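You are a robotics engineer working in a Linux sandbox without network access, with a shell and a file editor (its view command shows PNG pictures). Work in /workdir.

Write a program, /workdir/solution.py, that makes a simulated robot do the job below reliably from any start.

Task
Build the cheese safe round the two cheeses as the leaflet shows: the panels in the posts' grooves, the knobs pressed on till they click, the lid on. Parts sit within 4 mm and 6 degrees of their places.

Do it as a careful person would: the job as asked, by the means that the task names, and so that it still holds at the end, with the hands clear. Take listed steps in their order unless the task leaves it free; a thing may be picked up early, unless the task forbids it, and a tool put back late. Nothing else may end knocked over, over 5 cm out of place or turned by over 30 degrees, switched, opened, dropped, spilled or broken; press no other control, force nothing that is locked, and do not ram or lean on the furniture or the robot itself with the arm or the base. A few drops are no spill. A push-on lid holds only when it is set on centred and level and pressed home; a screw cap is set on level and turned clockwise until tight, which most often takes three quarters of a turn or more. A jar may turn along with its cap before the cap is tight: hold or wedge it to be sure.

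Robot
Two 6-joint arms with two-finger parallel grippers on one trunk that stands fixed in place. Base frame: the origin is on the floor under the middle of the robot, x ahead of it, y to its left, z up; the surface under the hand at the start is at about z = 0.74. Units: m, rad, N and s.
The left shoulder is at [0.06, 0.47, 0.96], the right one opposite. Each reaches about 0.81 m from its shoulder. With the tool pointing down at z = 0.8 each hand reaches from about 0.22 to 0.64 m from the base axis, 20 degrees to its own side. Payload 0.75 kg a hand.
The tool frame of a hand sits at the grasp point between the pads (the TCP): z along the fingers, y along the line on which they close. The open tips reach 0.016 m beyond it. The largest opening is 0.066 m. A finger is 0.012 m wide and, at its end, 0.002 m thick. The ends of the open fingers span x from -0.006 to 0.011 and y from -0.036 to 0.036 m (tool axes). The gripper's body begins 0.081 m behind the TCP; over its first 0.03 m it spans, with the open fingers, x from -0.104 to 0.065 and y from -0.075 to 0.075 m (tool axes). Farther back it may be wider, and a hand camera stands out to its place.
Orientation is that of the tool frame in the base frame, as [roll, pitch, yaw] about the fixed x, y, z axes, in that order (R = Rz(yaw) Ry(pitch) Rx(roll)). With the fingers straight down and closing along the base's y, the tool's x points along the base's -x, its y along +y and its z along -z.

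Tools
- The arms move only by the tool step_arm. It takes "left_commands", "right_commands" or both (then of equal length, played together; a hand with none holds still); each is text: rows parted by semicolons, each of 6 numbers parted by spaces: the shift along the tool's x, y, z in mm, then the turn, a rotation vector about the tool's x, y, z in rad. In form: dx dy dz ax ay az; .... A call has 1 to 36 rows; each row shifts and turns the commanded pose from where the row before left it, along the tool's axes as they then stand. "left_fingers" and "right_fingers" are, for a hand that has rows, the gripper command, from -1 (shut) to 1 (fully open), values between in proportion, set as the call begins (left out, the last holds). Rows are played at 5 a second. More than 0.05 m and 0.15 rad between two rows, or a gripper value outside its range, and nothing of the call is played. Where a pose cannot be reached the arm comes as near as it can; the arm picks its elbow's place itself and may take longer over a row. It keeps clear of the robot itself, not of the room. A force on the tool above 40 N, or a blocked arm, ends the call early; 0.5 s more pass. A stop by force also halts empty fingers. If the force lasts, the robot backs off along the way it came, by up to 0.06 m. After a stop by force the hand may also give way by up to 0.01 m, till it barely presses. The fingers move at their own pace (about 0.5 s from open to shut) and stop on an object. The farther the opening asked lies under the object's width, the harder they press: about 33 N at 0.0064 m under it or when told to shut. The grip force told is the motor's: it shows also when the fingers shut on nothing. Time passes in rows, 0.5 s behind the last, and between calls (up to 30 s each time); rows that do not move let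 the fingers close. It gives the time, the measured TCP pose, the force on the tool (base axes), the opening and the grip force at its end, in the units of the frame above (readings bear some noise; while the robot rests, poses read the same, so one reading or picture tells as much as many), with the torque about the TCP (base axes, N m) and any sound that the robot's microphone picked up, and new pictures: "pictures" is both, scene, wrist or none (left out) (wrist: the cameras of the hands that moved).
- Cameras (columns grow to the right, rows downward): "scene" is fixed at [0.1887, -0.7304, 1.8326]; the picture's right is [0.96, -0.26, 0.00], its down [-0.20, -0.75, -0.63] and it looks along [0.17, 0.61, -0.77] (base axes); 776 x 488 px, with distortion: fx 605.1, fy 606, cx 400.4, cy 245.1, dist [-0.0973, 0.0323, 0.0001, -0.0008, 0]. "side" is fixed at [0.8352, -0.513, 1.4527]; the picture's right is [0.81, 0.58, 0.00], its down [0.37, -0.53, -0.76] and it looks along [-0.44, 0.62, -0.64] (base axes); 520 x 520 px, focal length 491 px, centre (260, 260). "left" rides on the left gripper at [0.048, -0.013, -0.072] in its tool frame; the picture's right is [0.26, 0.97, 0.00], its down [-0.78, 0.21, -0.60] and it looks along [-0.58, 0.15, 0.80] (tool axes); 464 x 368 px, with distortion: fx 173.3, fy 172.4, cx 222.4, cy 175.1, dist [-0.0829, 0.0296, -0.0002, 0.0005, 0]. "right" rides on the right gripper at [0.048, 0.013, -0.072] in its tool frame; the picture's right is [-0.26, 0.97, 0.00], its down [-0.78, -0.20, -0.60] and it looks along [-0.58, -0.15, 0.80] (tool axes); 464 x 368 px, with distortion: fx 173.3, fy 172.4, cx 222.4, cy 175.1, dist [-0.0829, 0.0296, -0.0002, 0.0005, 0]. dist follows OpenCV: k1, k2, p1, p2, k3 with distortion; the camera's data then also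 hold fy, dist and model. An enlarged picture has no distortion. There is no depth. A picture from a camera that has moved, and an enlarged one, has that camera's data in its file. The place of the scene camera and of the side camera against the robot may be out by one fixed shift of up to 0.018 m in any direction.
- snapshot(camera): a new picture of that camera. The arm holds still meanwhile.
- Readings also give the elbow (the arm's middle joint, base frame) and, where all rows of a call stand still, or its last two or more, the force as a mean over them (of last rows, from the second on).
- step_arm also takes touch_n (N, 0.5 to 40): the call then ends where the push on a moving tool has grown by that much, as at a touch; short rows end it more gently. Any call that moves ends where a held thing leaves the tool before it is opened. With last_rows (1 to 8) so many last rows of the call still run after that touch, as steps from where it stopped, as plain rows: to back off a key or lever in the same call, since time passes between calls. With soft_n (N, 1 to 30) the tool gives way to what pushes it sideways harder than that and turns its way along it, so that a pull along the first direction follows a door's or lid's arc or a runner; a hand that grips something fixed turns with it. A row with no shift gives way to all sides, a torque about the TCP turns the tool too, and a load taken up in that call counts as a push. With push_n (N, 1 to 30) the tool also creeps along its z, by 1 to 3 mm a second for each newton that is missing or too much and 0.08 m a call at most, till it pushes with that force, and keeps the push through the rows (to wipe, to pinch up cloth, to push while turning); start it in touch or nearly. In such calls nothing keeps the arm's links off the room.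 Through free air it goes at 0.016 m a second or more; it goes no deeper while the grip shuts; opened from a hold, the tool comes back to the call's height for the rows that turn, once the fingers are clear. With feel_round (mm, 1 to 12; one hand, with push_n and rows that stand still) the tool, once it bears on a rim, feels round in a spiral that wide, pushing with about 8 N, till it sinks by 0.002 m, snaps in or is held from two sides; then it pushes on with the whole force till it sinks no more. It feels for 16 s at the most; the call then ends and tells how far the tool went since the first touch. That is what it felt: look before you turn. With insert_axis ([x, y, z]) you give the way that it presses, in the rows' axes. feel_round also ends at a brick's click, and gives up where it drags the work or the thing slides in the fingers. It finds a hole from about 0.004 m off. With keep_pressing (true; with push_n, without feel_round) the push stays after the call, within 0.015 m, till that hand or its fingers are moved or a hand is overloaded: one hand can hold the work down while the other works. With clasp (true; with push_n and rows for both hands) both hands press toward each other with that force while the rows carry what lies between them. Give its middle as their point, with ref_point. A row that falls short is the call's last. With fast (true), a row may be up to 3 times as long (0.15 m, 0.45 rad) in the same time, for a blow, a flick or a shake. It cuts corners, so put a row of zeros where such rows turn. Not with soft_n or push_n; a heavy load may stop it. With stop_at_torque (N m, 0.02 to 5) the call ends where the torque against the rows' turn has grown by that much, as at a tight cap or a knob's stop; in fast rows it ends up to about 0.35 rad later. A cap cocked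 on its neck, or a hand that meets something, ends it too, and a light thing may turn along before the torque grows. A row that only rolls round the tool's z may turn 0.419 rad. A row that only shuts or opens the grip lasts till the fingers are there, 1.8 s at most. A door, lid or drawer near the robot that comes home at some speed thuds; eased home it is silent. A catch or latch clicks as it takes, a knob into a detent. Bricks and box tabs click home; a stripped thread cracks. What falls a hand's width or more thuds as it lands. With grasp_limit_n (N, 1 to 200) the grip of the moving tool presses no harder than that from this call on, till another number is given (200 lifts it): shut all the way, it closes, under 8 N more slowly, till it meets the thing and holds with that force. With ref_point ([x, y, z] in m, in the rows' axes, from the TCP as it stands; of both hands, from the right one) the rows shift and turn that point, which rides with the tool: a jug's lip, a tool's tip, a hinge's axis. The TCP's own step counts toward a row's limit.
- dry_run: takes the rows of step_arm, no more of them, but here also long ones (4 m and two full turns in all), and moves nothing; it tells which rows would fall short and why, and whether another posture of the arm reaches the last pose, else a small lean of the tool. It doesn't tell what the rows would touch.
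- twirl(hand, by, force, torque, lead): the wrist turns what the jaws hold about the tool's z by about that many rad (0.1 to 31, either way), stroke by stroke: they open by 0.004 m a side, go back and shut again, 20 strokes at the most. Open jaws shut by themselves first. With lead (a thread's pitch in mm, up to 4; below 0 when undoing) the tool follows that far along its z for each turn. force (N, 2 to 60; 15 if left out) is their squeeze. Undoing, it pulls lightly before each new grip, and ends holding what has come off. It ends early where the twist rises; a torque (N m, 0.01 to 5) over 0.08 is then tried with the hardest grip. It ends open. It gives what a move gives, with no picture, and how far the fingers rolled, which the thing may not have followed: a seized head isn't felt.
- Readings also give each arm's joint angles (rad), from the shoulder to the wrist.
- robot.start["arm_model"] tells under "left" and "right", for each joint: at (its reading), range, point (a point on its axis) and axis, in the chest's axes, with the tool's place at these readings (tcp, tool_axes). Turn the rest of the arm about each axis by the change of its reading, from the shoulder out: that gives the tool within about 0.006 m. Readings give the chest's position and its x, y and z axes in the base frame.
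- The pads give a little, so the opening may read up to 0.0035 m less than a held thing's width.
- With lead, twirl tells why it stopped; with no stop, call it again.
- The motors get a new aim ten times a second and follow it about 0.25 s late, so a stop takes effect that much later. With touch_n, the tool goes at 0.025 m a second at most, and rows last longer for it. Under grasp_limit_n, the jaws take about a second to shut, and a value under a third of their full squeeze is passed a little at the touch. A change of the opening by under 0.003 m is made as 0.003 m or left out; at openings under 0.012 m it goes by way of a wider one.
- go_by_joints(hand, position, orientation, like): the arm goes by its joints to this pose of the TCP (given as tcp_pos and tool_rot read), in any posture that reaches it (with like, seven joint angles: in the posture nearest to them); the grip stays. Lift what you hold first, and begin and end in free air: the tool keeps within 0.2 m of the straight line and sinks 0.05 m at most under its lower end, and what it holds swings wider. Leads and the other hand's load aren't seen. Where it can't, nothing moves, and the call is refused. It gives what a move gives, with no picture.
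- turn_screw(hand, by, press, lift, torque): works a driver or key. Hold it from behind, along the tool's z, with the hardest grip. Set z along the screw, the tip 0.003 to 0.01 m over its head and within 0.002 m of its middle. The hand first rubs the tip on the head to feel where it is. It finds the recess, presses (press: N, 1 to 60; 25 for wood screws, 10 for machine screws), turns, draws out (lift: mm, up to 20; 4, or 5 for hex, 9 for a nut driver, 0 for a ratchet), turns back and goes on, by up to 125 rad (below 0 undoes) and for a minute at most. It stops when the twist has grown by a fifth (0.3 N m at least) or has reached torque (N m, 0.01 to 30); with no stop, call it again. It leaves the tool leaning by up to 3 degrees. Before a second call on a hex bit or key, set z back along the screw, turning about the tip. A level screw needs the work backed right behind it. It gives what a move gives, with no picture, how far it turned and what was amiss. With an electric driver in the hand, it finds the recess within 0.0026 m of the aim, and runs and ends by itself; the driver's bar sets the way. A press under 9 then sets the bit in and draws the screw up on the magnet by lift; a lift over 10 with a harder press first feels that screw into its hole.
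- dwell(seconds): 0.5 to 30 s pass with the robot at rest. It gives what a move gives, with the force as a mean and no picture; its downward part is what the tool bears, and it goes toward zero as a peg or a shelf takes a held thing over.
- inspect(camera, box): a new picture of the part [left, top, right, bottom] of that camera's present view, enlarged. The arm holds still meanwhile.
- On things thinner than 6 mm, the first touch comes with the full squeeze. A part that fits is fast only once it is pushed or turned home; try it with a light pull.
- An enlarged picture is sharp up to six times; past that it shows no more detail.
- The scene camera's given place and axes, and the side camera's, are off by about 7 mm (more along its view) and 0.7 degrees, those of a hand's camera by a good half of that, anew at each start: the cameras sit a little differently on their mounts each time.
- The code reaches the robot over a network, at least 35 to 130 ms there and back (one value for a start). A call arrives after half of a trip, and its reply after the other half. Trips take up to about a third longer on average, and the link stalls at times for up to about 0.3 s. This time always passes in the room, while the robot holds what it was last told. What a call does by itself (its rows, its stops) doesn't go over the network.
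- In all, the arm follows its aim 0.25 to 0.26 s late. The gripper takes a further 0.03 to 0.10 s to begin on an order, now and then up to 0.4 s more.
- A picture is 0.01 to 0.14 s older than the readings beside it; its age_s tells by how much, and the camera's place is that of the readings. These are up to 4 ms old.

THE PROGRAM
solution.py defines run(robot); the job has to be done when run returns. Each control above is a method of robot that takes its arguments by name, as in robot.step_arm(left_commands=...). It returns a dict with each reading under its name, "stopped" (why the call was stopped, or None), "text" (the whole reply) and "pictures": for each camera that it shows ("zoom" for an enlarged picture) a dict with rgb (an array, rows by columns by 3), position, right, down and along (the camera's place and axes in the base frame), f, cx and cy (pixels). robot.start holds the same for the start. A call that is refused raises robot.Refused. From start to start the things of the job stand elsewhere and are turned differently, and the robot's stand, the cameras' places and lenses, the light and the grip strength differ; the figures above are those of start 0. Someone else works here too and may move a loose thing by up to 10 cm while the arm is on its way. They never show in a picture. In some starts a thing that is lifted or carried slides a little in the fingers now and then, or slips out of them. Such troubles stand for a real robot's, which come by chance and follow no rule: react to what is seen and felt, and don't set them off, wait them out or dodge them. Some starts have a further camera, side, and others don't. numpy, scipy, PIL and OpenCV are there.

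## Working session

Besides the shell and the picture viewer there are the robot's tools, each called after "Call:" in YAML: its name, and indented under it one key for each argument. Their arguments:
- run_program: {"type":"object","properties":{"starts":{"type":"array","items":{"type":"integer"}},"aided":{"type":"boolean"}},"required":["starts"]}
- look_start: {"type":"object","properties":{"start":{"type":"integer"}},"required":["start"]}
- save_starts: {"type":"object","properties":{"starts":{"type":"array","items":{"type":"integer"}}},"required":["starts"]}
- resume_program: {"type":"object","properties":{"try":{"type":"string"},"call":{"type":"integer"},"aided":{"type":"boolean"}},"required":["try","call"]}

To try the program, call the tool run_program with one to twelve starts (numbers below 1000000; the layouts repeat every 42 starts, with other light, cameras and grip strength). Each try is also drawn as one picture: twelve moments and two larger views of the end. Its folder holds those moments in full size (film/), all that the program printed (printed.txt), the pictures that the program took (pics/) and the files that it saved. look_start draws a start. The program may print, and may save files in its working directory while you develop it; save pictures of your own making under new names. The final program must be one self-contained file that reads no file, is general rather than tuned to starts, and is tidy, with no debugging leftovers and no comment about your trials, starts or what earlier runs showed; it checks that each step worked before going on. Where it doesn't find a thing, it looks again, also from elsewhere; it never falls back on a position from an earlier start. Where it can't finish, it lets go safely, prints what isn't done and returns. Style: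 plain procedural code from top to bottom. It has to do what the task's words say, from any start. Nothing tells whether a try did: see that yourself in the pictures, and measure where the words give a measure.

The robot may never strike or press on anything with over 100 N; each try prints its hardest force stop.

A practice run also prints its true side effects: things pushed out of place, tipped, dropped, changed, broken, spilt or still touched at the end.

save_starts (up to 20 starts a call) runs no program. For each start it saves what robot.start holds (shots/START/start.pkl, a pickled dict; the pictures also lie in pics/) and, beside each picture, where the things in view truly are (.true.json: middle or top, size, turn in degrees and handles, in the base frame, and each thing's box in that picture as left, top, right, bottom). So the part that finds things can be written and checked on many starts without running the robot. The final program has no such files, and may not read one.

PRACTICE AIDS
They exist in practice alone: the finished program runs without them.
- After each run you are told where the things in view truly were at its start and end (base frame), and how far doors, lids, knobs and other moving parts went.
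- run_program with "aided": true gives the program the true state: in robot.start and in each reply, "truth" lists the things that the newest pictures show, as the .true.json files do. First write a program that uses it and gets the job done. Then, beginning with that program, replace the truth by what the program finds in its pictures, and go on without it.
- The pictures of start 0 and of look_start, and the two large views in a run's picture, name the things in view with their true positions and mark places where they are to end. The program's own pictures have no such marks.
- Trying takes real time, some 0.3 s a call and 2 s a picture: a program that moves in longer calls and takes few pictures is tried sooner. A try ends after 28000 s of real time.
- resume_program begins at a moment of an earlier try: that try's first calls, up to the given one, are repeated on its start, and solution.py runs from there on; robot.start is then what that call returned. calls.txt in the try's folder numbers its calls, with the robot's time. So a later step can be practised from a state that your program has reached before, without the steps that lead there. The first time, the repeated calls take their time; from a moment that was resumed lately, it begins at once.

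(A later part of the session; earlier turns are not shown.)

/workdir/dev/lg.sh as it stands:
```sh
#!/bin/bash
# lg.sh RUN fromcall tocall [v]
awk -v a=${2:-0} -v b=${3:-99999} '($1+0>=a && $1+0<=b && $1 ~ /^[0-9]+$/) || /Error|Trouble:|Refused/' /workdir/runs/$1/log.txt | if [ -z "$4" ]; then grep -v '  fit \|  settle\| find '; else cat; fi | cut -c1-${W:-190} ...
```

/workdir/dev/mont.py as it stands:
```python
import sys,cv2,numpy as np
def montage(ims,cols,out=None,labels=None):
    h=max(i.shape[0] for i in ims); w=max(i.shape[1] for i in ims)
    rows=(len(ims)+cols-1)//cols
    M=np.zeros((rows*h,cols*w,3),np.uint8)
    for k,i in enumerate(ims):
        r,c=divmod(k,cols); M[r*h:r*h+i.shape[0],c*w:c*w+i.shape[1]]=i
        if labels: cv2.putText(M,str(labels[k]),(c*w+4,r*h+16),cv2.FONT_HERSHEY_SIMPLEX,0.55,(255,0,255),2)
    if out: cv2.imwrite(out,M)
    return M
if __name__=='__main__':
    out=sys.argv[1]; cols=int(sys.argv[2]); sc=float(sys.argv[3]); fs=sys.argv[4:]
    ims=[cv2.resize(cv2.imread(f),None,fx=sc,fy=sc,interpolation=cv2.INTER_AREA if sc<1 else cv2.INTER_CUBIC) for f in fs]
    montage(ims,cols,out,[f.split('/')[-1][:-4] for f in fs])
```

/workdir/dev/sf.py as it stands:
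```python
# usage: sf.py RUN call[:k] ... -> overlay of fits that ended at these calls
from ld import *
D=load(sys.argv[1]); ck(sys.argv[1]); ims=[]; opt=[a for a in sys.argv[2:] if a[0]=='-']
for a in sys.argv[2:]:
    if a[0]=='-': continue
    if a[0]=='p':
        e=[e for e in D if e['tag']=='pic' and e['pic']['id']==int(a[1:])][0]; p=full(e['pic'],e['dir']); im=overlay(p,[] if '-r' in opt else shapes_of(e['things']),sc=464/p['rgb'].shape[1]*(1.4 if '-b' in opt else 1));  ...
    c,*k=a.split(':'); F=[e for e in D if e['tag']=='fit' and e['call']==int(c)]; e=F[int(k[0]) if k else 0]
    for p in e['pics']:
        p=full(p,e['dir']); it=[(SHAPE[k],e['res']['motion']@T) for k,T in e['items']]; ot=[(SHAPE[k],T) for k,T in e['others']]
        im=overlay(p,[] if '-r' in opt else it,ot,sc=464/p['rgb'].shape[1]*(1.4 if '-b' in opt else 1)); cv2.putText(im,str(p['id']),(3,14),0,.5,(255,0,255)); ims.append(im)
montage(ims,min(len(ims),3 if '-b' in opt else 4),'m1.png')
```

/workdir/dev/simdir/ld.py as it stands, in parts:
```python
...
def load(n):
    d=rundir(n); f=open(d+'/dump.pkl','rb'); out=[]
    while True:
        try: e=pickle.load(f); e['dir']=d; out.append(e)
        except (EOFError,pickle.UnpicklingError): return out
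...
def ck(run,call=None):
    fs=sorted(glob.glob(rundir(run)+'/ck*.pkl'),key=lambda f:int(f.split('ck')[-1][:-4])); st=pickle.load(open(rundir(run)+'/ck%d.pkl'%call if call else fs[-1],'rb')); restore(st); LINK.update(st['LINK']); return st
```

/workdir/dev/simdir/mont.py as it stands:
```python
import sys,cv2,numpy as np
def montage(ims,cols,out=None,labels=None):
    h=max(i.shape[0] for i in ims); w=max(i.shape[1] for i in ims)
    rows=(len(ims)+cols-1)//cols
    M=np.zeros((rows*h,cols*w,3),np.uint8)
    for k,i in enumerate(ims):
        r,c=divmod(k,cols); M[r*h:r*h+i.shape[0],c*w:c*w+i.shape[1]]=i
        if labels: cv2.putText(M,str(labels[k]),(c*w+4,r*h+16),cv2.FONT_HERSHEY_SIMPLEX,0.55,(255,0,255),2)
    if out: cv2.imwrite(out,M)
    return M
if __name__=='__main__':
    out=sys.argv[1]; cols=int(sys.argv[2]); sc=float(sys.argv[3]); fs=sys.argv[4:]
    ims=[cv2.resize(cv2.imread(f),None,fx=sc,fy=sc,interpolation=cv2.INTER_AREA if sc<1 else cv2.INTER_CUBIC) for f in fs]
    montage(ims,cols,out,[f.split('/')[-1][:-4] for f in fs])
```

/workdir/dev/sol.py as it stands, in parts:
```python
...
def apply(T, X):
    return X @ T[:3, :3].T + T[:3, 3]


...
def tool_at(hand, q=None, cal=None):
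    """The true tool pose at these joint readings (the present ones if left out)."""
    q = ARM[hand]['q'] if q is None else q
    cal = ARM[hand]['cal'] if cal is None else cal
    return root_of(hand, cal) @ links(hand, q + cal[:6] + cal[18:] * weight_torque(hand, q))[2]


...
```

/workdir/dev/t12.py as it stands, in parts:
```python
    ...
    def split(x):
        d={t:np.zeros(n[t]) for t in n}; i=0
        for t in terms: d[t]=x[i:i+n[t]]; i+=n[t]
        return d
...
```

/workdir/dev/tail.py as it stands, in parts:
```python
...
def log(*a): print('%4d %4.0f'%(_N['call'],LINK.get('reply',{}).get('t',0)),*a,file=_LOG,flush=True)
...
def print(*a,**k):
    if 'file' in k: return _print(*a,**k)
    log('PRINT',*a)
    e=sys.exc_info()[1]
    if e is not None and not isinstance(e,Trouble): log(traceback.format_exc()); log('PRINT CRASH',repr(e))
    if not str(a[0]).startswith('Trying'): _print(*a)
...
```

View /workdir/dev/m1.png

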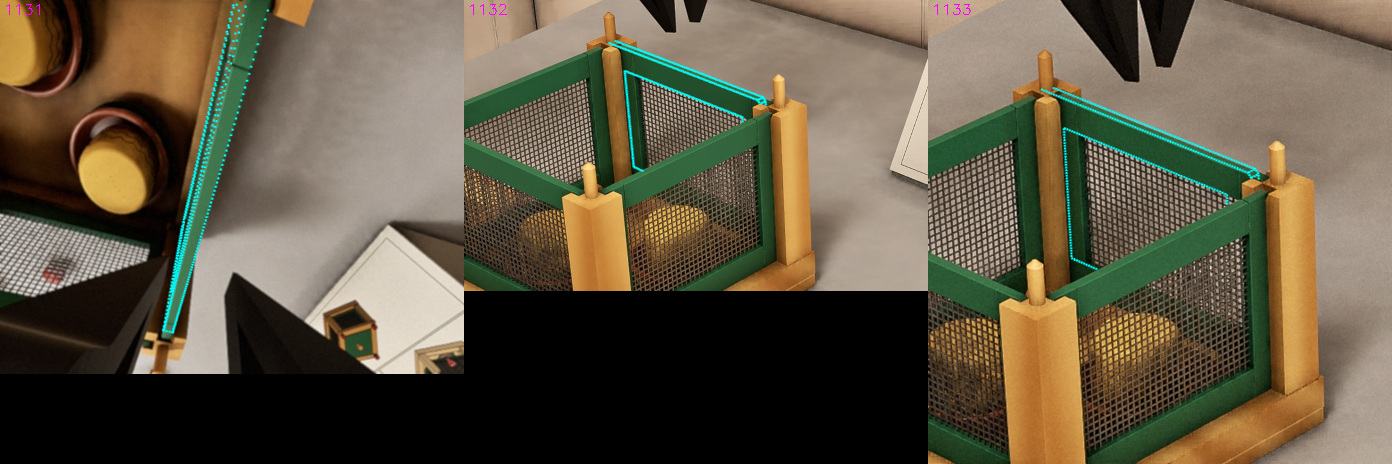

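```bash
cd /workdir && W=120 bash dev/lg.sh 022_start2 795 823 v | grep -v "fit knob\|fit cheese\|fit saucer\|fit lid\|fit frame" | tail -42 | awk 'NR<20 || NR>38'; cd dev; python sf.py 022_start2 p819 p820 p821 p813 2>&1 | tail -1
```

```text
 812 1114 fit panel 1 [811, 812] m0.13 s0.82 c0.76 n670 [ 0.7 0.2 -0. -1.3 175.2 0.6]
 812 1114 fit panel 1 [811, 812] m0.17 s0.83 c0.74 n678 [ 0.3 0.1 -5.7 -1.1 -0.1 0.8]
 812 1114 fit panel 1 [811, 812] m0.18 s0.80 c0.74 n686 [ -1.3 0.2 -4.3 -1.5 -61. 1.2]
 812 1114 fit panel 1 [811, 812] m0.17 s0.83 c0.74 n678 [ 0. 0.2 -5.6 -0.9 74.8 0.5]
 812 1114 fit panel 1 [811, 812] m0.19 s0.77 c0.74 n690 [ -2.8 0.1 -3. -3.2 -155.7 1.7]
 812 1114 fit panel 1 [811, 812] m0.16 s0.83 c0.75 n673 [ -0.5 0.2 -5.6 -1.4 183.9 0.5]
 812 1114 fit panel 1 [811, 812] m0.12 s0.81 c0.74 n679 [ -2.4 0.2 -3.2 -0. -14. 0.5]
 812 1114 fit panel 1 [811, 812] m0.09 s0.81 c0.73 n677 [ -2. 0.2 -3.6 0.1 -86. 0.5]
 812 1114 fit panel 1 [811, 812] m0.07 s0.80 c0.74 n669 [-1.1 0.4 -2.8 -0. 57.2 0.4]
 812 1114 fit panel 1 [811, 812] m0.20 s0.82 c0.74 n681 [ -3.9 0.1 -3.1 -1. -182.7 0.8]
 812 1114 fit panel 1 [811, 812] m0.09 s0.80 c0.75 n663 [ -1.2 0.4 -1.8 0.3 163.8 0.2]
 812 1114 fit panel 1 [811, 812] m0.24 s0.76 c0.76 n680 [ -0.9 0.5 0.1 -1.4 -53.1 -2.8]
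 812 1114 fit panel 1 [811, 812] m0.11 s0.75 c0.77 n686 [ -2.8 0.4 1.1 -2.8 -112.5 -4. ]
 812 1114 fit panel 1 [811, 812] m0.17 s0.80 c0.74 n680 [ 2.6 0.2 -2.1 -2.1 79.4 1.1]
 812 1114 fit panel 1 [811, 812] m0.32 s0.69 c0.69 n726 [ -3.2 -0.3 -0.8 -3.7 -67.8 4.6]
 812 1114 fit panel 1 [811, 812] m0.20 s0.78 c0.75 n671 [ 1.1 0.3 -2.7 -1. 146.1 -0.1]
 812 1114 grip moved 13.3 w 4.8
 813 1114 fit base 7 [811, 812, 813] m0.70 s0.72 c0.69 n1545 [-0.8 -0. -0.3 -0.3 -0.1 2.4]
 813 1114 fit panel 1 [811, 812, 813] m0.19 s0.75 c0.79 n905 [-0.1 0.1 -0.1 -3.3 -6. -2.5]
 821 1123 fit panel 1 [820, 821] m0.44 s0.70 c0.74 n688 [ -2.2 -0.8 -0.8 -3.7 -86. 2.1]
 821 1123 fit panel 1 [820, 821] m0.22 s0.68 c0.69 n640 [-4.6 0.6 -2.1 5.4 45.9 -4.5]
 821 1123 PRINT Trying again: the panel is not seen in the hand.
 821 1123 ===== recover cpu 137 wall 1056
IndexError: list index out of range
```

```bash
cd /workdir && W=120 bash dev/lg.sh 022_start2 770 823 v | grep -v "fit knob\|fit cheese\|fit saucer\|fit lid\|fit frame" | awk '{k=$1 $4; if (k==l && c++>0) next; if (k!=l) c=0; l=k; print}' | tail -32; cd dev; python sf.py 022_start2 p811 p812 p820 p821 p805 p806 2>&1 | tail -1
```

```text
 784 1077 seated panel [ 0. 0. 0. -0. -0. -0.]
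 784 1077 approach left panel [424.3 -68.5 744.5] tilt 22
 789 1084 fit base 7 [789] m0.80 s0.84 c0.90 n366 [-0.8 0.7 0.1 -0. -0. -2.1]
 789 1084 fit panel_rack 3 [788] m0.69 s0.85 c0.85 n619 [-0.4 0.2 0.1 0. -0. -2.6]
 789 1084 fit post_rack 1 [789] m0.85 s0.87 c0.80 n67 [-2.1 2.2 0.2 -0. -0. -0.1]
 791 1084 fit panel_rack 3 [790, 791] m0.51 s0.80 c0.86 n1046 [-0.1 0.1 0.1 -0.1 -0.2 0.6]
 793 1084 fit panel_rack 3 [793, 792] m0.56 s0.63 c0.75 n1131 [ 1. -0.3 -0.1 0. -0. -2. ]
 793 1084 fit panel_rack 3 [793, 792] m0.72 s0.85 c0.86 n1096 [-0.5 0.3 0.1 0. 0. -2.2]
 793 1084 fit panel 1 [790] m0.44 s0.83 c0.96 n373 [ 1.3 -0. -0.1 2.2 11.4 -1.7]
 795 1089 settle [-0.2 -0.3 -0.1 -5.1 0.1 -0.8]
 797 1090 fit panel_rack 3 [797] m0.44 s0.80 c0.86 n515 [ 0. -0.1 -0. -0. -0. 2.4]
 799 1090 fit panel_rack 3 [799, 798] m0.57 s0.68 c0.76 n1118 [ 1.1 0.8 0.2 0. 0. -2.2]
 799 1090 fit panel_rack 3 [799, 798] m0.62 s0.86 c0.86 n1128 [-0.4 0.1 0.1 -0. -0. -1.4]
 799 1090 fit panel 1 [797] m0.12 s0.83 c0.95 n381 [-0.8 -0. -0. -1.4 7.4 1.1]
 801 1094 lower 0.0 [ 0.4 0.1 -0.1 -0.7 0.4 0. ] F [-11.8 15.8 0.5]
 801 1094 settle [ 0.4 0.1 -0.1 -0.7 0.4 0. ]
 803 1096 closed 4.8 32.5
 807 1099 fit panel 1 [806, 807] m0.41 s0.86 c0.95 n772 [ -0.6 -0.8 0.7 -0.3 -18.5 6.5]
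 807 1099 fit panel 1 [806, 807] m0.43 s0.81 c0.96 n830 [ -1.2 -0.9 0.6 2.1 -95.3 6.2]
 807 1099 grip moved 3.6 w 4.8
 807 1099 set_into left
 807 1099 ===== set cpu 134 wall 1028
 812 1114 fit panel 1 [811, 812] m0.12 s0.83 c0.74 n676 [ 0.4 0.1 0.1 -1.2 -4. 0.6]
 812 1114 fit panel 1 [811, 812] m0.21 s0.82 c0.74 n682 [ 0.2 0.1 0.5 -1.2 -65.8 1. ]
 812 1114 grip moved 13.3 w 4.8
 813 1114 fit base 7 [811, 812, 813] m0.70 s0.72 c0.69 n1545 [-0.8 -0. -0.3 -0.3 -0.1 2.4]
 813 1114 fit panel 1 [811, 812, 813] m0.19 s0.75 c0.79 n905 [-0.1 0.1 -0.1 -3.3 -6. -2.5]
 818 1122 settle [-0.4 -0.4 -0. -0.9 -0.3 1.4]
 821 1123 fit panel 1 [820, 821] m0.14 s0.77 c0.75 n655 [ 0.1 -0.2 0.1 4.2 6.5 4.8]
 821 1123 fit panel 1 [820, 821] m0.11 s0.77 c0.75 n658 [ 0.1 -0.3 0. 4.2 -70. 5.7]
 821 1123 PRINT Trying again: the panel is not seen in the hand.
 821 1123 ===== recover cpu 137 wall 1056
IndexError: list index out of range
```

```bash
cd /workdir/dev; python sf.py 022_start2 807:0 812:0 821:0 2>&1 | tail -1; python - <<'E'
import cv2
print(cv2.imread('/workdir/dev/m1.png').shape)
E
```

```text
(748, 1856, 3)
```

View /workdir/dev/m1.png

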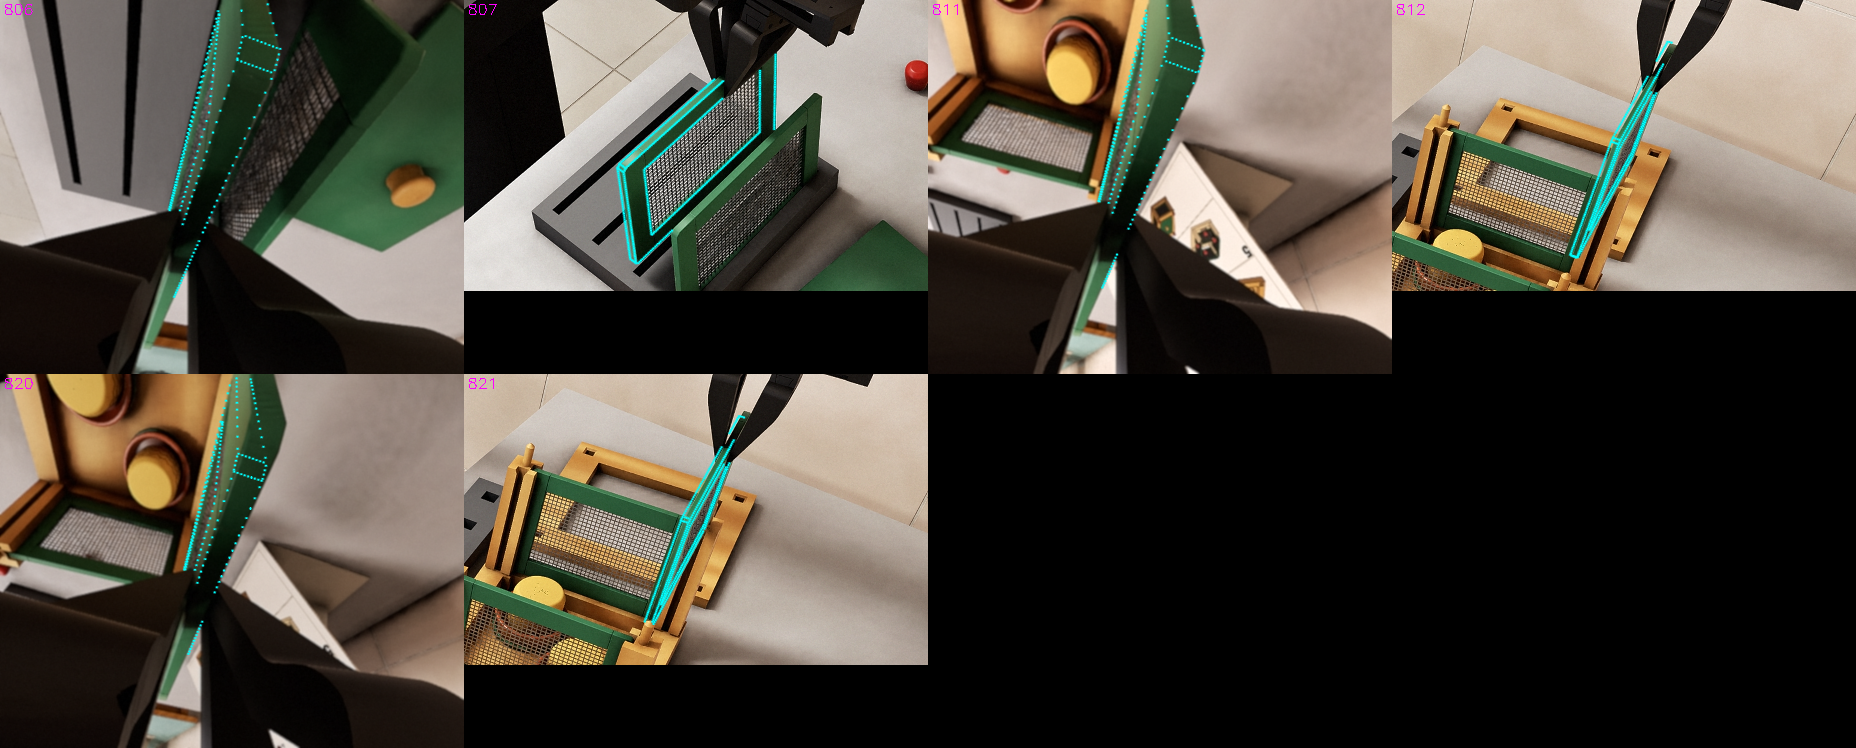

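```bash
cd /workdir/dev; cat src/20_shapes.py | sed -n 1,135p; python - <<'E'
import cv2,numpy as np
a=[cv2.imread('/workdir/runs/022_start2/p%04d.png'%k) for k in (806,811)]
print([x.shape for x in a])
o=[cv2.resize((255*(x[:int(x.shape[0]*.45),int(x.shape[1]*.3):int(x.shape[1]*.75)]/255.)**0.55).astype(np.uint8),(600,480),interpolation=cv2.INTER_CUBIC) for x in a]
cv2.imwrite('m1.png',np.hstack(o))
E
```

```text
# ---------------------------------------------------------------- shapes (drawn in mm)
# A shape has edges (two ends and two face normals) to fit to pictures, convex solids that hide and
# collide, and points on its skin that are tested against the solids of other shapes.

WOOD, YELLOW, RED, GREEN, DARK, BARE = range(6)
FACES = 28
BOX_SIDES = np.r_[np.eye(3), -np.eye(3)]


def square(half, z, at=(0, 0), half_y=None):
    half_y = half if half_y is None else half_y
    return np.array([[at[0] + i * half, at[1] + j * half_y, z] for i, j in ((1, -1), (1, 1), (-1, 1), (-1, -1))], float)


def circle(radius, z, at=(0, 0), n=36):
    a = np.arange(n) * 2 * np.pi / n
    return np.c_[at[0] + radius * np.cos(a), at[1] + radius * np.sin(a), np.full(n, z)]


def block(low, high):
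    return np.array(list(itertools.product(*zip(low, high))), float)


def loft(loops, first=-1, last=1):
    """Edges of the skin through the loops; first and last tell whether the end faces look up or down."""
    L = np.array(loops, float)
    N, n = np.roll(L, -1, 1), L.shape[1]
    F = unit(np.cross(N[1:] - L[:-1], L[1:] - N[:-1]))
    C = np.concatenate([np.tile((0, 0, first), (1, n, 1)), F, np.tile((0, 0, last), (1, n, 1))])
    around = np.stack([L, N, C[:-1], C[1:]], 2).reshape(-1, 4, 3)
    along = np.stack([L[:-1], L[1:], F, np.roll(F, 1, 1)], 2).reshape(-1, 4, 3)
    return np.concatenate([around, along])


def lathe(profile, at=(0, 0), first=-1, last=1):
    return loft([circle(r, z, at) for r, z in profile], first, last)


def drums(profile):
    return [np.r_[circle(*a, n=12), circle(*b, n=12)] for a, b in zip(profile, profile[1:])]


def fourfold(items):
    return [np.array(item, float) @ rz(k * np.pi / 2).T for k in range(4) for item in items]


def make_shape(hulls, skins=(), gap=8, smooth=None):
    """hulls: the corners of each solid; skins: (colour, edges) pairs; gap: spacing of the skin points.

    Skins of the colour smooth show only their outlines.
    """
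    planes, balls, points = [], [], []
    for corners in hulls:
        hull = ConvexHull(corners)
        box = np.c_[BOX_SIDES, -(corners @ BOX_SIDES.T).max(0)]
        faces = np.unique(np.round(np.r_[hull.equations, box], 5) + 0.0, axis=0)
        planes.append(np.r_[faces, np.tile((0, 0, 0, -1e4), (FACES - len(faces), 1))])
        middle = (corners.min(0) + corners.max(0)) / 2
        balls.append(np.r_[middle, norm(corners - middle).max()])
        for a, b, c in corners[hull.simplices]:
            n = int(min(max(norm(a - b), norm(b - c), norm(c - a)) / gap, 24)) + 1
            points += [(i * a + j * b + (n - i - j) * c) / n for i in range(n + 1) for j in range(n + 1 - i)]
    points = np.array(points)
    points = points[np.argsort(-norm(points - points.mean(0)), kind='stable')]
    points = points[np.unique(np.round(points / gap), axis=0, return_index=True)[1]]
    edges = np.concatenate([e for _, e in skins] + [np.zeros((0, 4, 3))])
    tint = np.array([tint for tint, e in skins for _ in e], int)
    return dict(planes=np.array(planes) * (1, 1, 1, MM), balls=np.array(balls) * MM, points=points * MM,
                hulls=[corners * MM for corners in hulls], corners=np.concatenate(hulls) * MM,
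                edges=edges * np.array([MM, MM, 1, 1])[:, None],
                tint=tint, sharp=((edges[:, 2] * edges[:, 3]).sum(1) < 0.85) & (tint != smooth))


def base_shape():
    wall = lambda z: np.concatenate(fourfold([[(76.7, -69.7, z), (76.7, 69.7, z), (69.7, 69.7, z)]]))
    wood = [loft([square(100.1, 1), square(100.1, 27.8)]), loft([wall(27.8), wall(10)], 1)]
    wood += fourfold([loft([square(9, 27.8, (85, 85)), square(7.4, 26, (85, 85))], 1)[:4]])
    rings = [lathe([(35.2, 10.2), (35.2, 13.3), (31.9, 13.3), (31.9, 10.2)], (a, a), -1, -1) for a in (31, -31)]
    hulls = [block((-100, -100, 0), (100, 100, 10))]
    hulls += fourfold([block((76.5, -70, 0), (100, 70, 28)), block((69.5, 69.5, 0), (100, 100, 28))])
    return make_shape(hulls, [(WOOD, e) for e in wood] + [(GREEN, e) for e in rings], 14, GREEN)


def frame_shape():
    wood = [loft([square(100, 0), square(100, 12)]), loft([square(70, 12), square(70, 0)], 1, -1)]
    wood += fourfold([loft([square(6.8, 12, (85, 85)), square(4.8, 10, (85, 85))], 1)[:4]])
    return make_shape(fourfold([block((70, -100, 0), (100, 100, 12))]), [(WOOD, e) for e in wood], 14)


def post_shape():
    """Its origin is at the shoulder; the grooves face +x and +y."""
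    section = lambda g, z: np.array([(x, y, z) for x, y in (
        (13, -13), (13, -g), (6, -g), (6, g), (13, g), (13, 13),
        (g, 13), (g, 6), (-g, 6), (-g, 13), (-13, 13), (-13, -13))], float)
    peg = [(4, 116), (4, 136), (1, 139)]
    wood = [loft([section(3.6, 0), section(3.6, 112), section(5.5, 116)]),
            loft([square(7, -17), square(7, 0)]), lathe(peg, first=1)]
    hulls = [block((-13, -13, 0), (6, 6, 116)), block((-7, -7, -17), (7, 7, 0)), drums(peg)[0]]
    hulls += [np.array([(i * x, j * y, z) for g, z in ((3.6, 0), (3.6, 112), (5.5, 116))
                        for x in (g, 13) for y in (g, 13)]) for i, j in ((1, 1), (1, -1), (-1, 1))]
    return make_shape(hulls, [(WOOD, e) for e in wood])


def panel_shape():
    """It stands on its lower edge, along x."""
    outline = lambda t: np.array([(x, z, t) for x, z in (
        (76, 0.2), (78.1, 2.5), (78.1, 112.5), (76, 114.8), (-76, 114.8), (-78.1, 112.5), (-78.1, 2.5), (-76, 0.2))])
    window = loft([square(60.4, t, (0, 57.5), 39.5) for t in (2.8, -2.8)], 1, -1)[:8]
    upright = rx(np.pi / 2).T
    green = np.concatenate([loft([outline(-2.8), outline(2.8)]), window]) @ upright
    return make_shape([np.r_[outline(-2.8), outline(2.8)] @ upright], [(GREEN, green)], 12)


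def lid_shape():
    handle = [(10, 14.5), (10, 24), (12.2, 31.8), (9.7, 36), (2, 37)]
    green = [loft([square(68.5, 0), square(68.5, 8)]), loft([square(73.6, 8), square(73.6, 14.5)])]
    hulls = [block((-68.5, -68.5, 0), (68.5, 68.5, 8)), block((-73.6, -73.6, 8), (73.6, 73.6, 14.5))]
    return make_shape(hulls + drums(handle[:4]), [(GREEN, e) for e in green] + [(WOOD, lathe(handle, first=1))], 12)


def saucer_shape():
    rim = [(33 + 1.9 * np.cos(a), 18.4 + 1.9 * np.sin(a)) for a in np.radians(np.arange(-15, 166, 30))]
    profile = [(29.7, 0), (29.7, 4)] + rim + [(27, 4.5)]
    wall = [(29.5, 0), (34.8, 19.5), (31.4, 19.5), (26, 0)]
    hulls = [np.array([(r * np.cos(a), r * np.sin(a), z) for r, z in wall for a in (k * np.pi / 8, (k + 1) * np.pi / 8)])
             for k in range(16)]
    return make_shape(hulls + drums([(30, 0), (30, 4)]), [(RED, lathe(profile))])


def round_shape(tint, profile):
    return make_shape(drums(profile), [(tint, lathe(profile))], 6, tint)


def rack_shape(half_x, half_y, slots, slot_x, slot_y):
    edges = [loft([square(half_x, 0, half_y=half_y), square(half_x, 22, half_y=half_y)])]
[(374, 464, 3), (374, 464, 3)]
```

View /workdir/dev/m1.png

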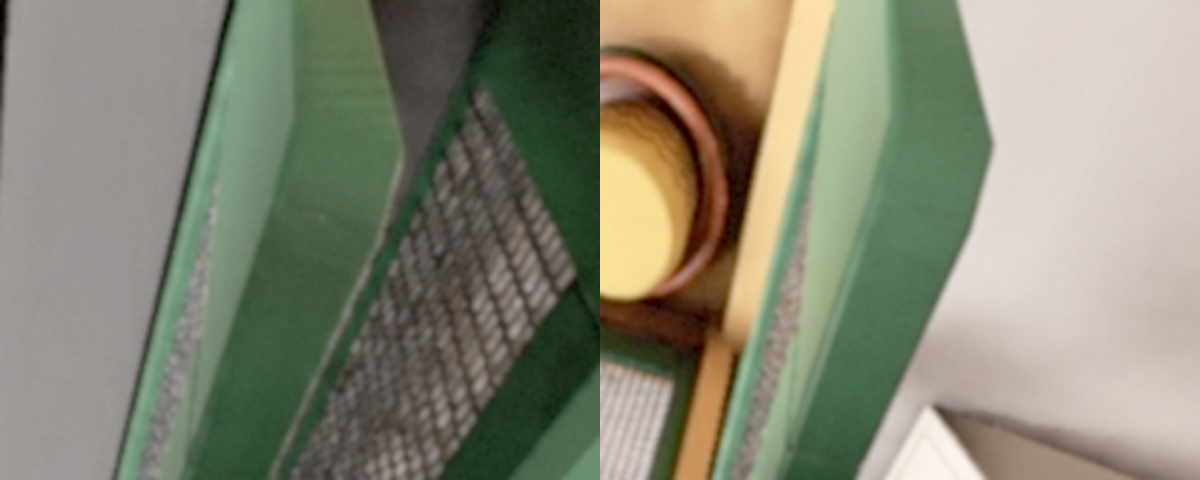

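```bash
cd /workdir && W=120 bash dev/lg.sh 022_start7 1405 1421 v | grep -v "fit knob\|fit cheese\|fit saucer\|_rack\|fit frame\|fit base" | tail -12; W=130 bash dev/lg.sh 022_start7 1205 1232 | tail -24;  cd dev; python sf.py 022_start7 p1417 p1418 p1419 p1420 2>&1 | tail -1
```

```text
1407 1726 seated knob [ 0. 0. 0. 0. -0. 0.]
1407 1726 ===== lid cpu 172 wall 1697
1407 1726 approach left lid [603.6 -12.7 739.8] tilt 47
1413 1734 fit lid 1 [1411] m0.86 s0.68 c0.61 n292 [ 0.3 2.2 0.4 -0. -0. -0.4]
1414 1734 fit lid 1 [1414] m0.81 s0.58 c0.61 n443 [ 0.3 2.2 0.6 0. -0. -0.8]
1415 1737 settle [ 0. -0.1 -0.5 0.2 3.9 -3. ]
1417 1737 fit lid 1 [1417] m0.73 s0.55 c0.44 n305 [ 0.5 -1.9 -0.5 0. -0. 0.8]
1420 1737 fit lid 1 [1419, 1420, 1418] m0.81 s0.78 c0.72 n547 [-0.1 -1.8 -0.4 0. -0. 8.2]
1420 1737 find lid 0.41 [603.8 -12.4 739.6] 1.8
1420 1737 fit lid 1 [1417] m0.72 s0.55 c0.45 n307 [ 0.5 -0. -0.2 0. -0. -6.7]
1420 1737 PRINT Trying again: the lid is not where it was.
1420 1737 ===== recover cpu 174 wall 1709
1212 1519 seated knob [ 0. 0. 0. 0. 0. -0.]
1213 1522 step [619.5 472.7 948.7] F [-17.2 -0.6 -1.8] w 0.0
1214 1523 step [620.1 473. 938.3] F [3.6 0.2 5.3] w 0.0
1215 1524 step [620.5 473.8 937.8] F [-17.1 -1.1 -3.1] w 0.0
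1216 1525 step [621.7 474.8 942.9] F [-3.7 -0.9 -6.3] w 0.0
1217 1526 step [622.8 475.3 941.9] F [19.9 0.5 1.8] w 0.0
1218 1527 step [620.6 474.2 939.4] F [0.9 0.4 2.3] w 0.0
1219 1529 step [620.8 473.2 934.5] F [3.3 0.9 5.9] w 0.0
1220 1530 step [620.3 473.6 932.7] F [5.3 1. 7.8] w 0.0
1221 1531 step [619.9 473.8 932.3] F [ 8.4 -0.2 12.4] w 0.0
1222 1532 step [618.5 473.7 931.8] F [ 2.4 0. 11.6] w 0.0
1223 1533 step [618.3 473.8 931.5] F [15.1 -0.5 20.5] w 0.0
1224 1534 step [618.1 474.1 931.6] F [ 9.2 -0.5 20.5] w 0.0
1225 1535 step [617.9 474.3 931.6] F [12.4 -0.2 22.4] w 0.0
1226 1536 step [617.4 474.6 931.6] F [15.5 -1. 27. ] w 0.0
1227 1537 step [617. 474.9 931.6] F [17.1 -1.5 30.7] w 0.0
1228 1537 ! step_arm stopped in row 2 (left hand): the force on the tool passed its limit at 40 N (the readings are from after 
1229 1538 step [617.2 475.1 932.3] F [ 0.7 -0.2 0.7] w 0.2
1230 1540 step [620.8 472.9 968.2] F [-1.8 -0.6 -6.5] w 0.0
1231 1542 step [620.8 472.8 968.8] F [ 2. -0.6 -4.9] w 38.1
1231 1542 pressed 
```

View /workdir/dev/m1.png

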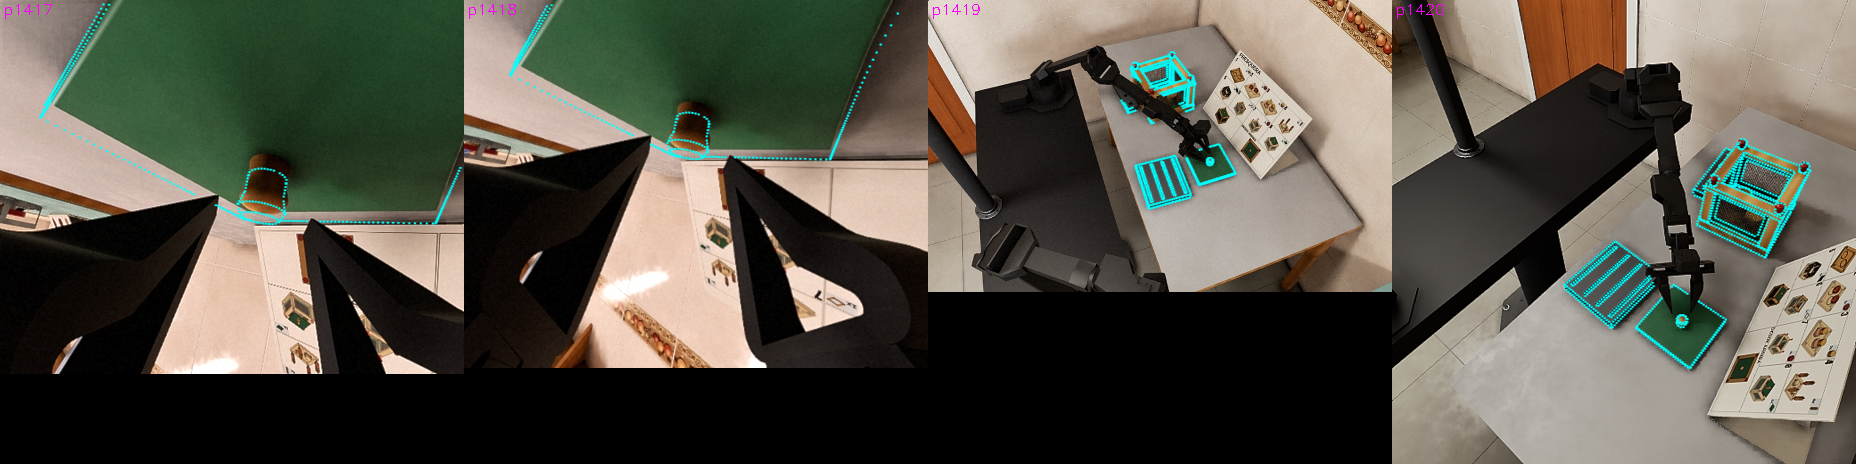

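```bash
cd /workdir && for r in 022_start7 022_start11 022_start4 022_start12 022_start15; do echo == $r; grep -h "heard\|pressed\|===== knob\|passed its limit" runs/$r/log.txt | grep -v "  step " | cut -c1-100 | sed 's/  */ /g; s/step_arm stopped in row//; s/cpu.*//; s/the force on the tool//; s/(the read.*//' | tr '\n' ';'; echo; done
```

```text
== 022_start7
1048 1347 ===== knob ;1101 1406 ! step_arm None | heard: snap;1103 1410 pressed snap;1108 1411 ===== knob ;1160 1468 ! step_arm None | heard: snap;1162 1472 pressed snap;1167 1473 ===== knob ;1228 1537 !  2 (left hand):  passed its limit at 40 N;1231 1542 pressed ;1253 1562 !  2 (left hand):  passed its limit at 40 N;1256 1567 pressed ;1277 1588 pressed ;1282 1589 ===== knob ;1352 1673 !  2 (left hand):  passed its limit at 40 N;1355 1678 pressed ;1375 1696 !  2 (left hand):  passed its limit at 41 N;1378 1701 pressed ;1399 1720 !  2 (left hand):  passed its limit at 40 N;1402 1725 pressed ;
== 022_start11
1169 1470 ===== knob ;1224 1528 ! step_arm None | heard: snap;1226 1532 pressed snap;1231 1533 ===== knob ;1284 1586 ! step_arm None | heard: snap;1286 1590 pressed snap;1291 1591 ===== knob ;1348 1657 ! step_arm None | heard: snap;1350 1661 pressed snap;1355 1662 ===== knob ;1418 1736 !  2 (left hand):  passed its limit at 40 N;1421 1741 pressed ;1439 1755 !  2 (left hand):  passed its limit at 40 N;1442 1760 pressed ;1461 1776 ! step_arm None | heard: snap;1463 1780 pressed snap;
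== 022_start4
1086 1305 ===== knob ;1097 1318 ===== knob ;1156 1376 ! step_arm None | heard: snap;1158 1380 pressed snap;1163 1380 ===== knob ;1218 1434 ! step_arm None | heard: snap;1220 1438 pressed snap;1225 1439 ===== knob ;1285 1502 ! step_arm None | heard: snap;1287 1505 pressed snap;1292 1506 ===== knob ;1358 1575 !  2 (left hand):  passed its limit at 40 N;1361 1579 pressed ;1378 1593 ! step_arm None | heard: snap;1380 1597 pressed snap;
== 022_start12
1050 1319 ===== knob ;1109 1381 ! step_arm None | heard: snap;1111 1385 pressed snap;1116 1386 ===== knob ;1169 1446 ! step_arm None | heard: snap;1171 1450 pressed snap;1176 1450 ===== knob ;1231 1513 ! step_arm None | heard: snap;1233 1517 pressed snap;1238 1517 ===== knob ;1298 1590 ! step_arm None | heard: snap;1300 1594 pressed snap;
== 022_start15
1193 1560 ===== knob ;1246 1621 ! step_arm None | heard: snap;1248 1625 pressed snap;1253 1626 ===== knob ;1306 1682 ! step_arm None | heard: snap;1308 1686 pressed snap;1313 1687 ===== knob ;1365 1739 ! step_arm None | heard: snap;1367 1743 pressed snap;1372 1743 ===== knob ;1428 1802 ! step_arm None | heard: snap;1430 1807 pressed snap;
```

```bash
cd /workdir/dev && cat > t55.py <<'E'
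from ld import *
import re,glob
for run in sys.argv[1:]:
    D=load(run); ck(run); L=open('/workdir/runs/%s/log.txt'%run).read().split('\n')
    ends=[(int(l.split()[0]),'snap' in l) for l in L if ' pressed' in l]
    S=[e for e in D if e['tag']=='step']
    for c,ok in ends:
        s=[e for e in S if c-22<=e['call']<=c-2 and e['w']<0.002]
        s=[e for e in s if tool_at('left',e['q'])[2,3]<1]
        Ts=[tool_at('left',e['q']) for e in s]; k=int(np.argmax([e['F'][2] for e in s])); T=Ts[k]
        tip=lambda T:apply(T,np.array([0,0,.016]))
        k0=max(0,k-6)
        print(run[4:],c,'OK' if ok else '--','tilt %.0f'%np.degrees(np.arccos(-T[2,2])),'zdir',np.round(T[:2,2],2),'xz %.2f'%T[2,0],'at',np.round(T[:2,3],2),'Fmax',np.round(s[k]['F']),'Flast',np.round(s[-1]['F']),'slide',np.round((tip(T)-tip(Ts[k0]))*1000,1),'n',len(s))
E
python t55.py 022_start7 022_start11 022_start4 022_start12 022_start15 018_start1 018_start3 018_start6 018_start8 018_start9 | sed 's/  */ /g'
```

```text
start7 1103 OK tilt 0 zdir [-0. 0.] xz 0.00 at [0.45 0.45] Fmax [ 3. -1. 12.] Flast [ 3. -1. 12.] slide [ 1.2 0. -17.3] n 7
start7 1162 OK tilt 1 zdir [0.01 0.01] xz -0.01 at [0.47 0.29] Fmax [ 4. -3. 21.] Flast [ 4. -3. 21.] slide [ 0. 1.7 -7.2] n 8
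start7 1231 -- tilt 14 zdir [0.24 0.05] xz -0.25 at [0.62 0.47] Fmax [17. -2. 31.] Flast [ 1. -0. 1.] slide [-3.1 1.3 -0.8] n 16
start7 1256 -- tilt 14 zdir [0.24 0.05] xz -0.24 at [0.62 0.47] Fmax [12. -2. 30.] Flast [ 2. -0. 1.] slide [-2.5 1.3 -1. ] n 17
start7 1277 -- tilt 14 zdir [0.24 0.06] xz -0.24 at [0.62 0.48] Fmax [15. -3. 36.] Flast [15. -3. 36.] slide [-3. 1.3 -0.1] n 15
start7 1355 -- tilt 14 zdir [ 0.23 -0.06] xz -0.23 at [0.64 0.31] Fmax [ 7. -3. 27.] Flast [ 6. -1. 2.] slide [-2.1 2.4 -0.9] n 13
start7 1378 -- tilt 14 zdir [ 0.23 -0.06] xz -0.23 at [0.64 0.31] Fmax [14. -7. 34.] Flast [ 6. -2. 2.] slide [-1.3 1. 0. ] n 15
start7 1402 -- tilt 14 zdir [ 0.23 -0.06] xz -0.23 at [0.64 0.31] Fmax [11. -7. 32.] Flast [ 4. -2. 2.] slide [-1.6 1.4 0.1] n 16
start11 1226 OK tilt 1 zdir [-0.01 -0.01] xz 0.00 at [0.4 0.14] Fmax [ 4. -0. 17.] Flast [ 4. -0. 17.] slide [ -1.2 -2.6 -16.1] n 7
start11 1286 OK tilt 0 zdir [ 0. -0.01] xz -0.01 at [0.57 0.31] Fmax [ 9. -2. 14.] Flast [-4. 4. 11.] slide [ -0.7 0.1 -15. ] n 7
start11 1350 OK tilt 0 zdir [-0. -0.01] xz -0.00 at [0.4 0.31] Fmax [ 3. 0. 15.] Flast [ 3. 0. 15.] slide [ -1.4 -1.4 -15.8] n 7
start11 1421 -- tilt 14 zdir [ 0.19 -0.16] xz -0.24 at [0.57 0.14] Fmax [ 8. -2. 24.] Flast [ 9. -5. 3.] slide [-4.1 -0.1 -0.5] n 16
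start11 1442 -- tilt 14 zdir [ 0.18 -0.16] xz -0.24 at [0.56 0.14] Fmax [ 9. -2. 28.] Flast [11. -6. 3.] slide [-3.9 2.1 0.1] n 14
start11 1463 OK tilt 15 zdir [ 0.21 -0.15] xz -0.25 at [0.57 0.14] Fmax [ 20. -11. 29.] Flast [18. -7. 29.] slide [-4.6 -0.1 -1. ] n 15
start4 1158 OK tilt 0 zdir [0. 0.] xz -0.00 at [0.42 0.52] Fmax [ 6. 1. 21.] Flast [ 6. 1. 21.] slide [-0.4 -1. -6.1] n 12
start4 1220 OK tilt 0 zdir [0. 0.] xz 0.00 at [0.45 0.35] Fmax [ 8. -4. 17.] Flast [ 8. -4. 17.] slide [ 0.3 0.1 -15.8] n 6
start4 1287 OK tilt 0 zdir [0. 0.] xz -0.01 at [0.59 0.55] Fmax [-1. -1. 10.] Flast [-1. -1. 10.] slide [ 2. 1.8 -4.9] n 10
start4 1361 -- tilt 14 zdir [ 0.24 -0.06] xz -0.25 at [0.61 0.38] Fmax [ 2. -3. 26.] Flast [-6. 1. -3.] slide [-2.7 2.4 -0.5] n 14
start4 1380 OK tilt 14 zdir [ 0.23 -0.07] xz -0.24 at [0.62 0.38] Fmax [ 7. -3. 18.] Flast [ 7. -3. 18.] slide [-3.9 2.6 -4.1] n 14
start12 1111 OK tilt 0 zdir [-0. -0.] xz 0.00 at [0.39 0.19] Fmax [ 3. -3. 20.] Flast [ 3. -3. 20.] slide [ 1.4 -0.3 -4.7] n 10
start12 1171 OK tilt 0 zdir [-0. -0.01] xz 0.00 at [0.55 0.36] Fmax [14. -2. 22.] Flast [14. -2. 22.] slide [-0.6 -1.4 -4.9] n 9
start12 1233 OK tilt 0 zdir [-0.01 -0.01] xz 0.00 at [0.38 0.36] Fmax [ 8. -2. 24.] Flast [ 8. -2. 24.] slide [-1.5 -0.7 -6.3] n 8
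start12 1300 OK tilt 14 zdir [ 0.21 -0.12] xz -0.25 at [0.56 0.19] Fmax [10. -6. 17.] Flast [10. -6. 17.] slide [-2.4 1.9 -9. ] n 12
start15 1248 OK tilt 1 zdir [ 0. -0.01] xz -0.00 at [0.58 0.47] Fmax [12. 0. 22.] Flast [12. 0. 22.] slide [ -0.3 -0.2 -15.7] n 7
start15 1308 OK tilt 0 zdir [-0. -0.01] xz -0.00 at [0.45 0.26] Fmax [ 8. -2. 26.] Flast [ 8. -2. 26.] slide [-1.7 -0.5 -1.7] n 11
start15 1367 OK tilt 0 zdir [ 0. -0.] xz -0.00 at [0.41 0.42] Fmax [ 5. 0. 22.] Flast [ 5. 0. 22.] slide [ 0.2 -1.1 -15.4] n 7
start15 1430 OK tilt 15 zdir [ 0.25 -0.07] xz -0.26 at [0.62 0.3 ] Fmax [ 8. -2. 13.] Flast [ 8. -2. 13.] slide [-0.3 0.5 -5.6] n 10
start1 1259 OK tilt 0 zdir [ 0. -0.] xz -0.00 at [0.56 0.45] Fmax [10. -1. 14.] Flast [10. -1. 14.] slide [ -0.9 0.7 -17.1] n 5
start1 1318 OK tilt 0 zdir [-0. -0.] xz 0.00 at [0.39 0.45] Fmax [ 6. -1. 17.] Flast [ 1. -0. 16.] slide [ -1.7 -0.8 -15.2] n 7
start1 1374 OK tilt 0 zdir [ 0. -0.] xz -0.00 at [0.55 0.28] Fmax [-4. 1. 15.] Flast [-4. 1. 15.] slide [ -0.9 -0.1 -17.1] n 7
start1 1436 OK tilt 0 zdir [ 0. -0.] xz -0.00 at [0.38 0.28] Fmax [ 6. -3. 21.] Flast [ 6. -3. 21.] slide [-1.7 0.4 -5.3] n 9
start3 1176 OK tilt 0 zdir [-0. 0.] xz 0.00 at [0.57 0.43] Fmax [-8. 0. 18.] Flast [-8. 0. 18.] slide [-1.6 0.5 -1.6] n 9
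start3 1235 OK tilt 0 zdir [-0. -0.] xz 0.00 at [0.4 0.43] Fmax [-0. 0. 15.] Flast [-0. 0. 15.] slide [ -1.4 -0.8 -15.6] n 7
start3 1293 OK tilt 0 zdir [0. 0.] xz 0.00 at [0.4 0.26] Fmax [ 7. -4. 24.] Flast [ 7. -4. 24.] slide [-1.3 1. -5.6] n 9
start3 1358 OK tilt 14 zdir [ 0.21 -0.12] xz -0.25 at [0.57 0.26] Fmax [ 5. -3. 13.] Flast [ 5. -3. 13.] slide [ -1.7 0.6 -15.6] n 6
start6 1016 OK tilt 0 zdir [0. 0.] xz -0.00 at [0.41 0.33] Fmax [ 7. -4. 18.] Flast [ 0. -2. 13.] slide [ -1. -0. -16.1] n 6
start6 1071 OK tilt 0 zdir [ 0. -0.] xz -0.00 at [0.57 0.51] Fmax [14. 0. 15.] Flast [14. 0. 15.] slide [ 1.7 -0.5 -14.6] n 4
start6 1127 OK tilt 0 zdir [-0. 0.] xz -0.00 at [0.4 0.5] Fmax [ 7. 1. 16.] Flast [ 5. 1. 15.] slide [ -0.3 0.1 -15.6] n 6
start6 1190 OK tilt 0 zdir [-0. 0.] xz 0.00 at [0.58 0.34] Fmax [10. -3. 16.] Flast [10. -3. 16.] slide [-0.1 0.9 -4. ] n 9
start8 1197 OK tilt 1 zdir [ 0. -0.01] xz -0.00 at [0.43 0.52] Fmax [ 0. 1. 20.] Flast [ 0. 1. 20.] slide [ 0.5 -1. -1.3] n 9
start8 1259 OK tilt 1 zdir [-0. -0.01] xz -0.00 at [0.41 0.35] Fmax [ 7. -2. 25.] Flast [ 7. -2. 25.] slide [-0.8 -1. -1.1] n 11
start8 1318 OK tilt 0 zdir [-0. -0.01] xz 0.00 at [0.58 0.33] Fmax [-2. 0. 12.] Flast [-2. 0. 12.] slide [-0.5 -1.6 -4.5] n 9
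start8 1427 OK tilt 0 zdir [0. 0.] xz -0.00 at [0.6 0.5] Fmax [-5. -0. 8.] Flast [-5. -0. 8.] slide [ 0.1 1.2 -17.8] n 6
start9 1110 OK tilt 0 zdir [ 0. -0.] xz -0.00 at [0.42 0.27] Fmax [ 6. -4. 15.] Flast [ 2. -2. 15.] slide [ -0.2 0.2 -16.3] n 7
start9 1174 OK tilt 0 zdir [0. 0.] xz -0.00 at [0.44 0.44] Fmax [ 7. -0. 16.] Flast [ 7. -0. 16.] slide [-0.6 0.6 -4.4] n 9
start9 1235 OK tilt 15 zdir [ 0.25 -0.02] xz -0.25 at [0.61 0.42] Fmax [-1. -1. 15.] Flast [-1. -1. 15.] slide [-2.4 -0.7 -7.1] n 8
start9 1294 OK tilt 15 zdir [ 0.25 -0.07] xz -0.26 at [0.59 0.25] Fmax [12. -6. 18.] Flast [12. -6. 18.] slide [ -2.5 -0.4 -14.3] n 6
```

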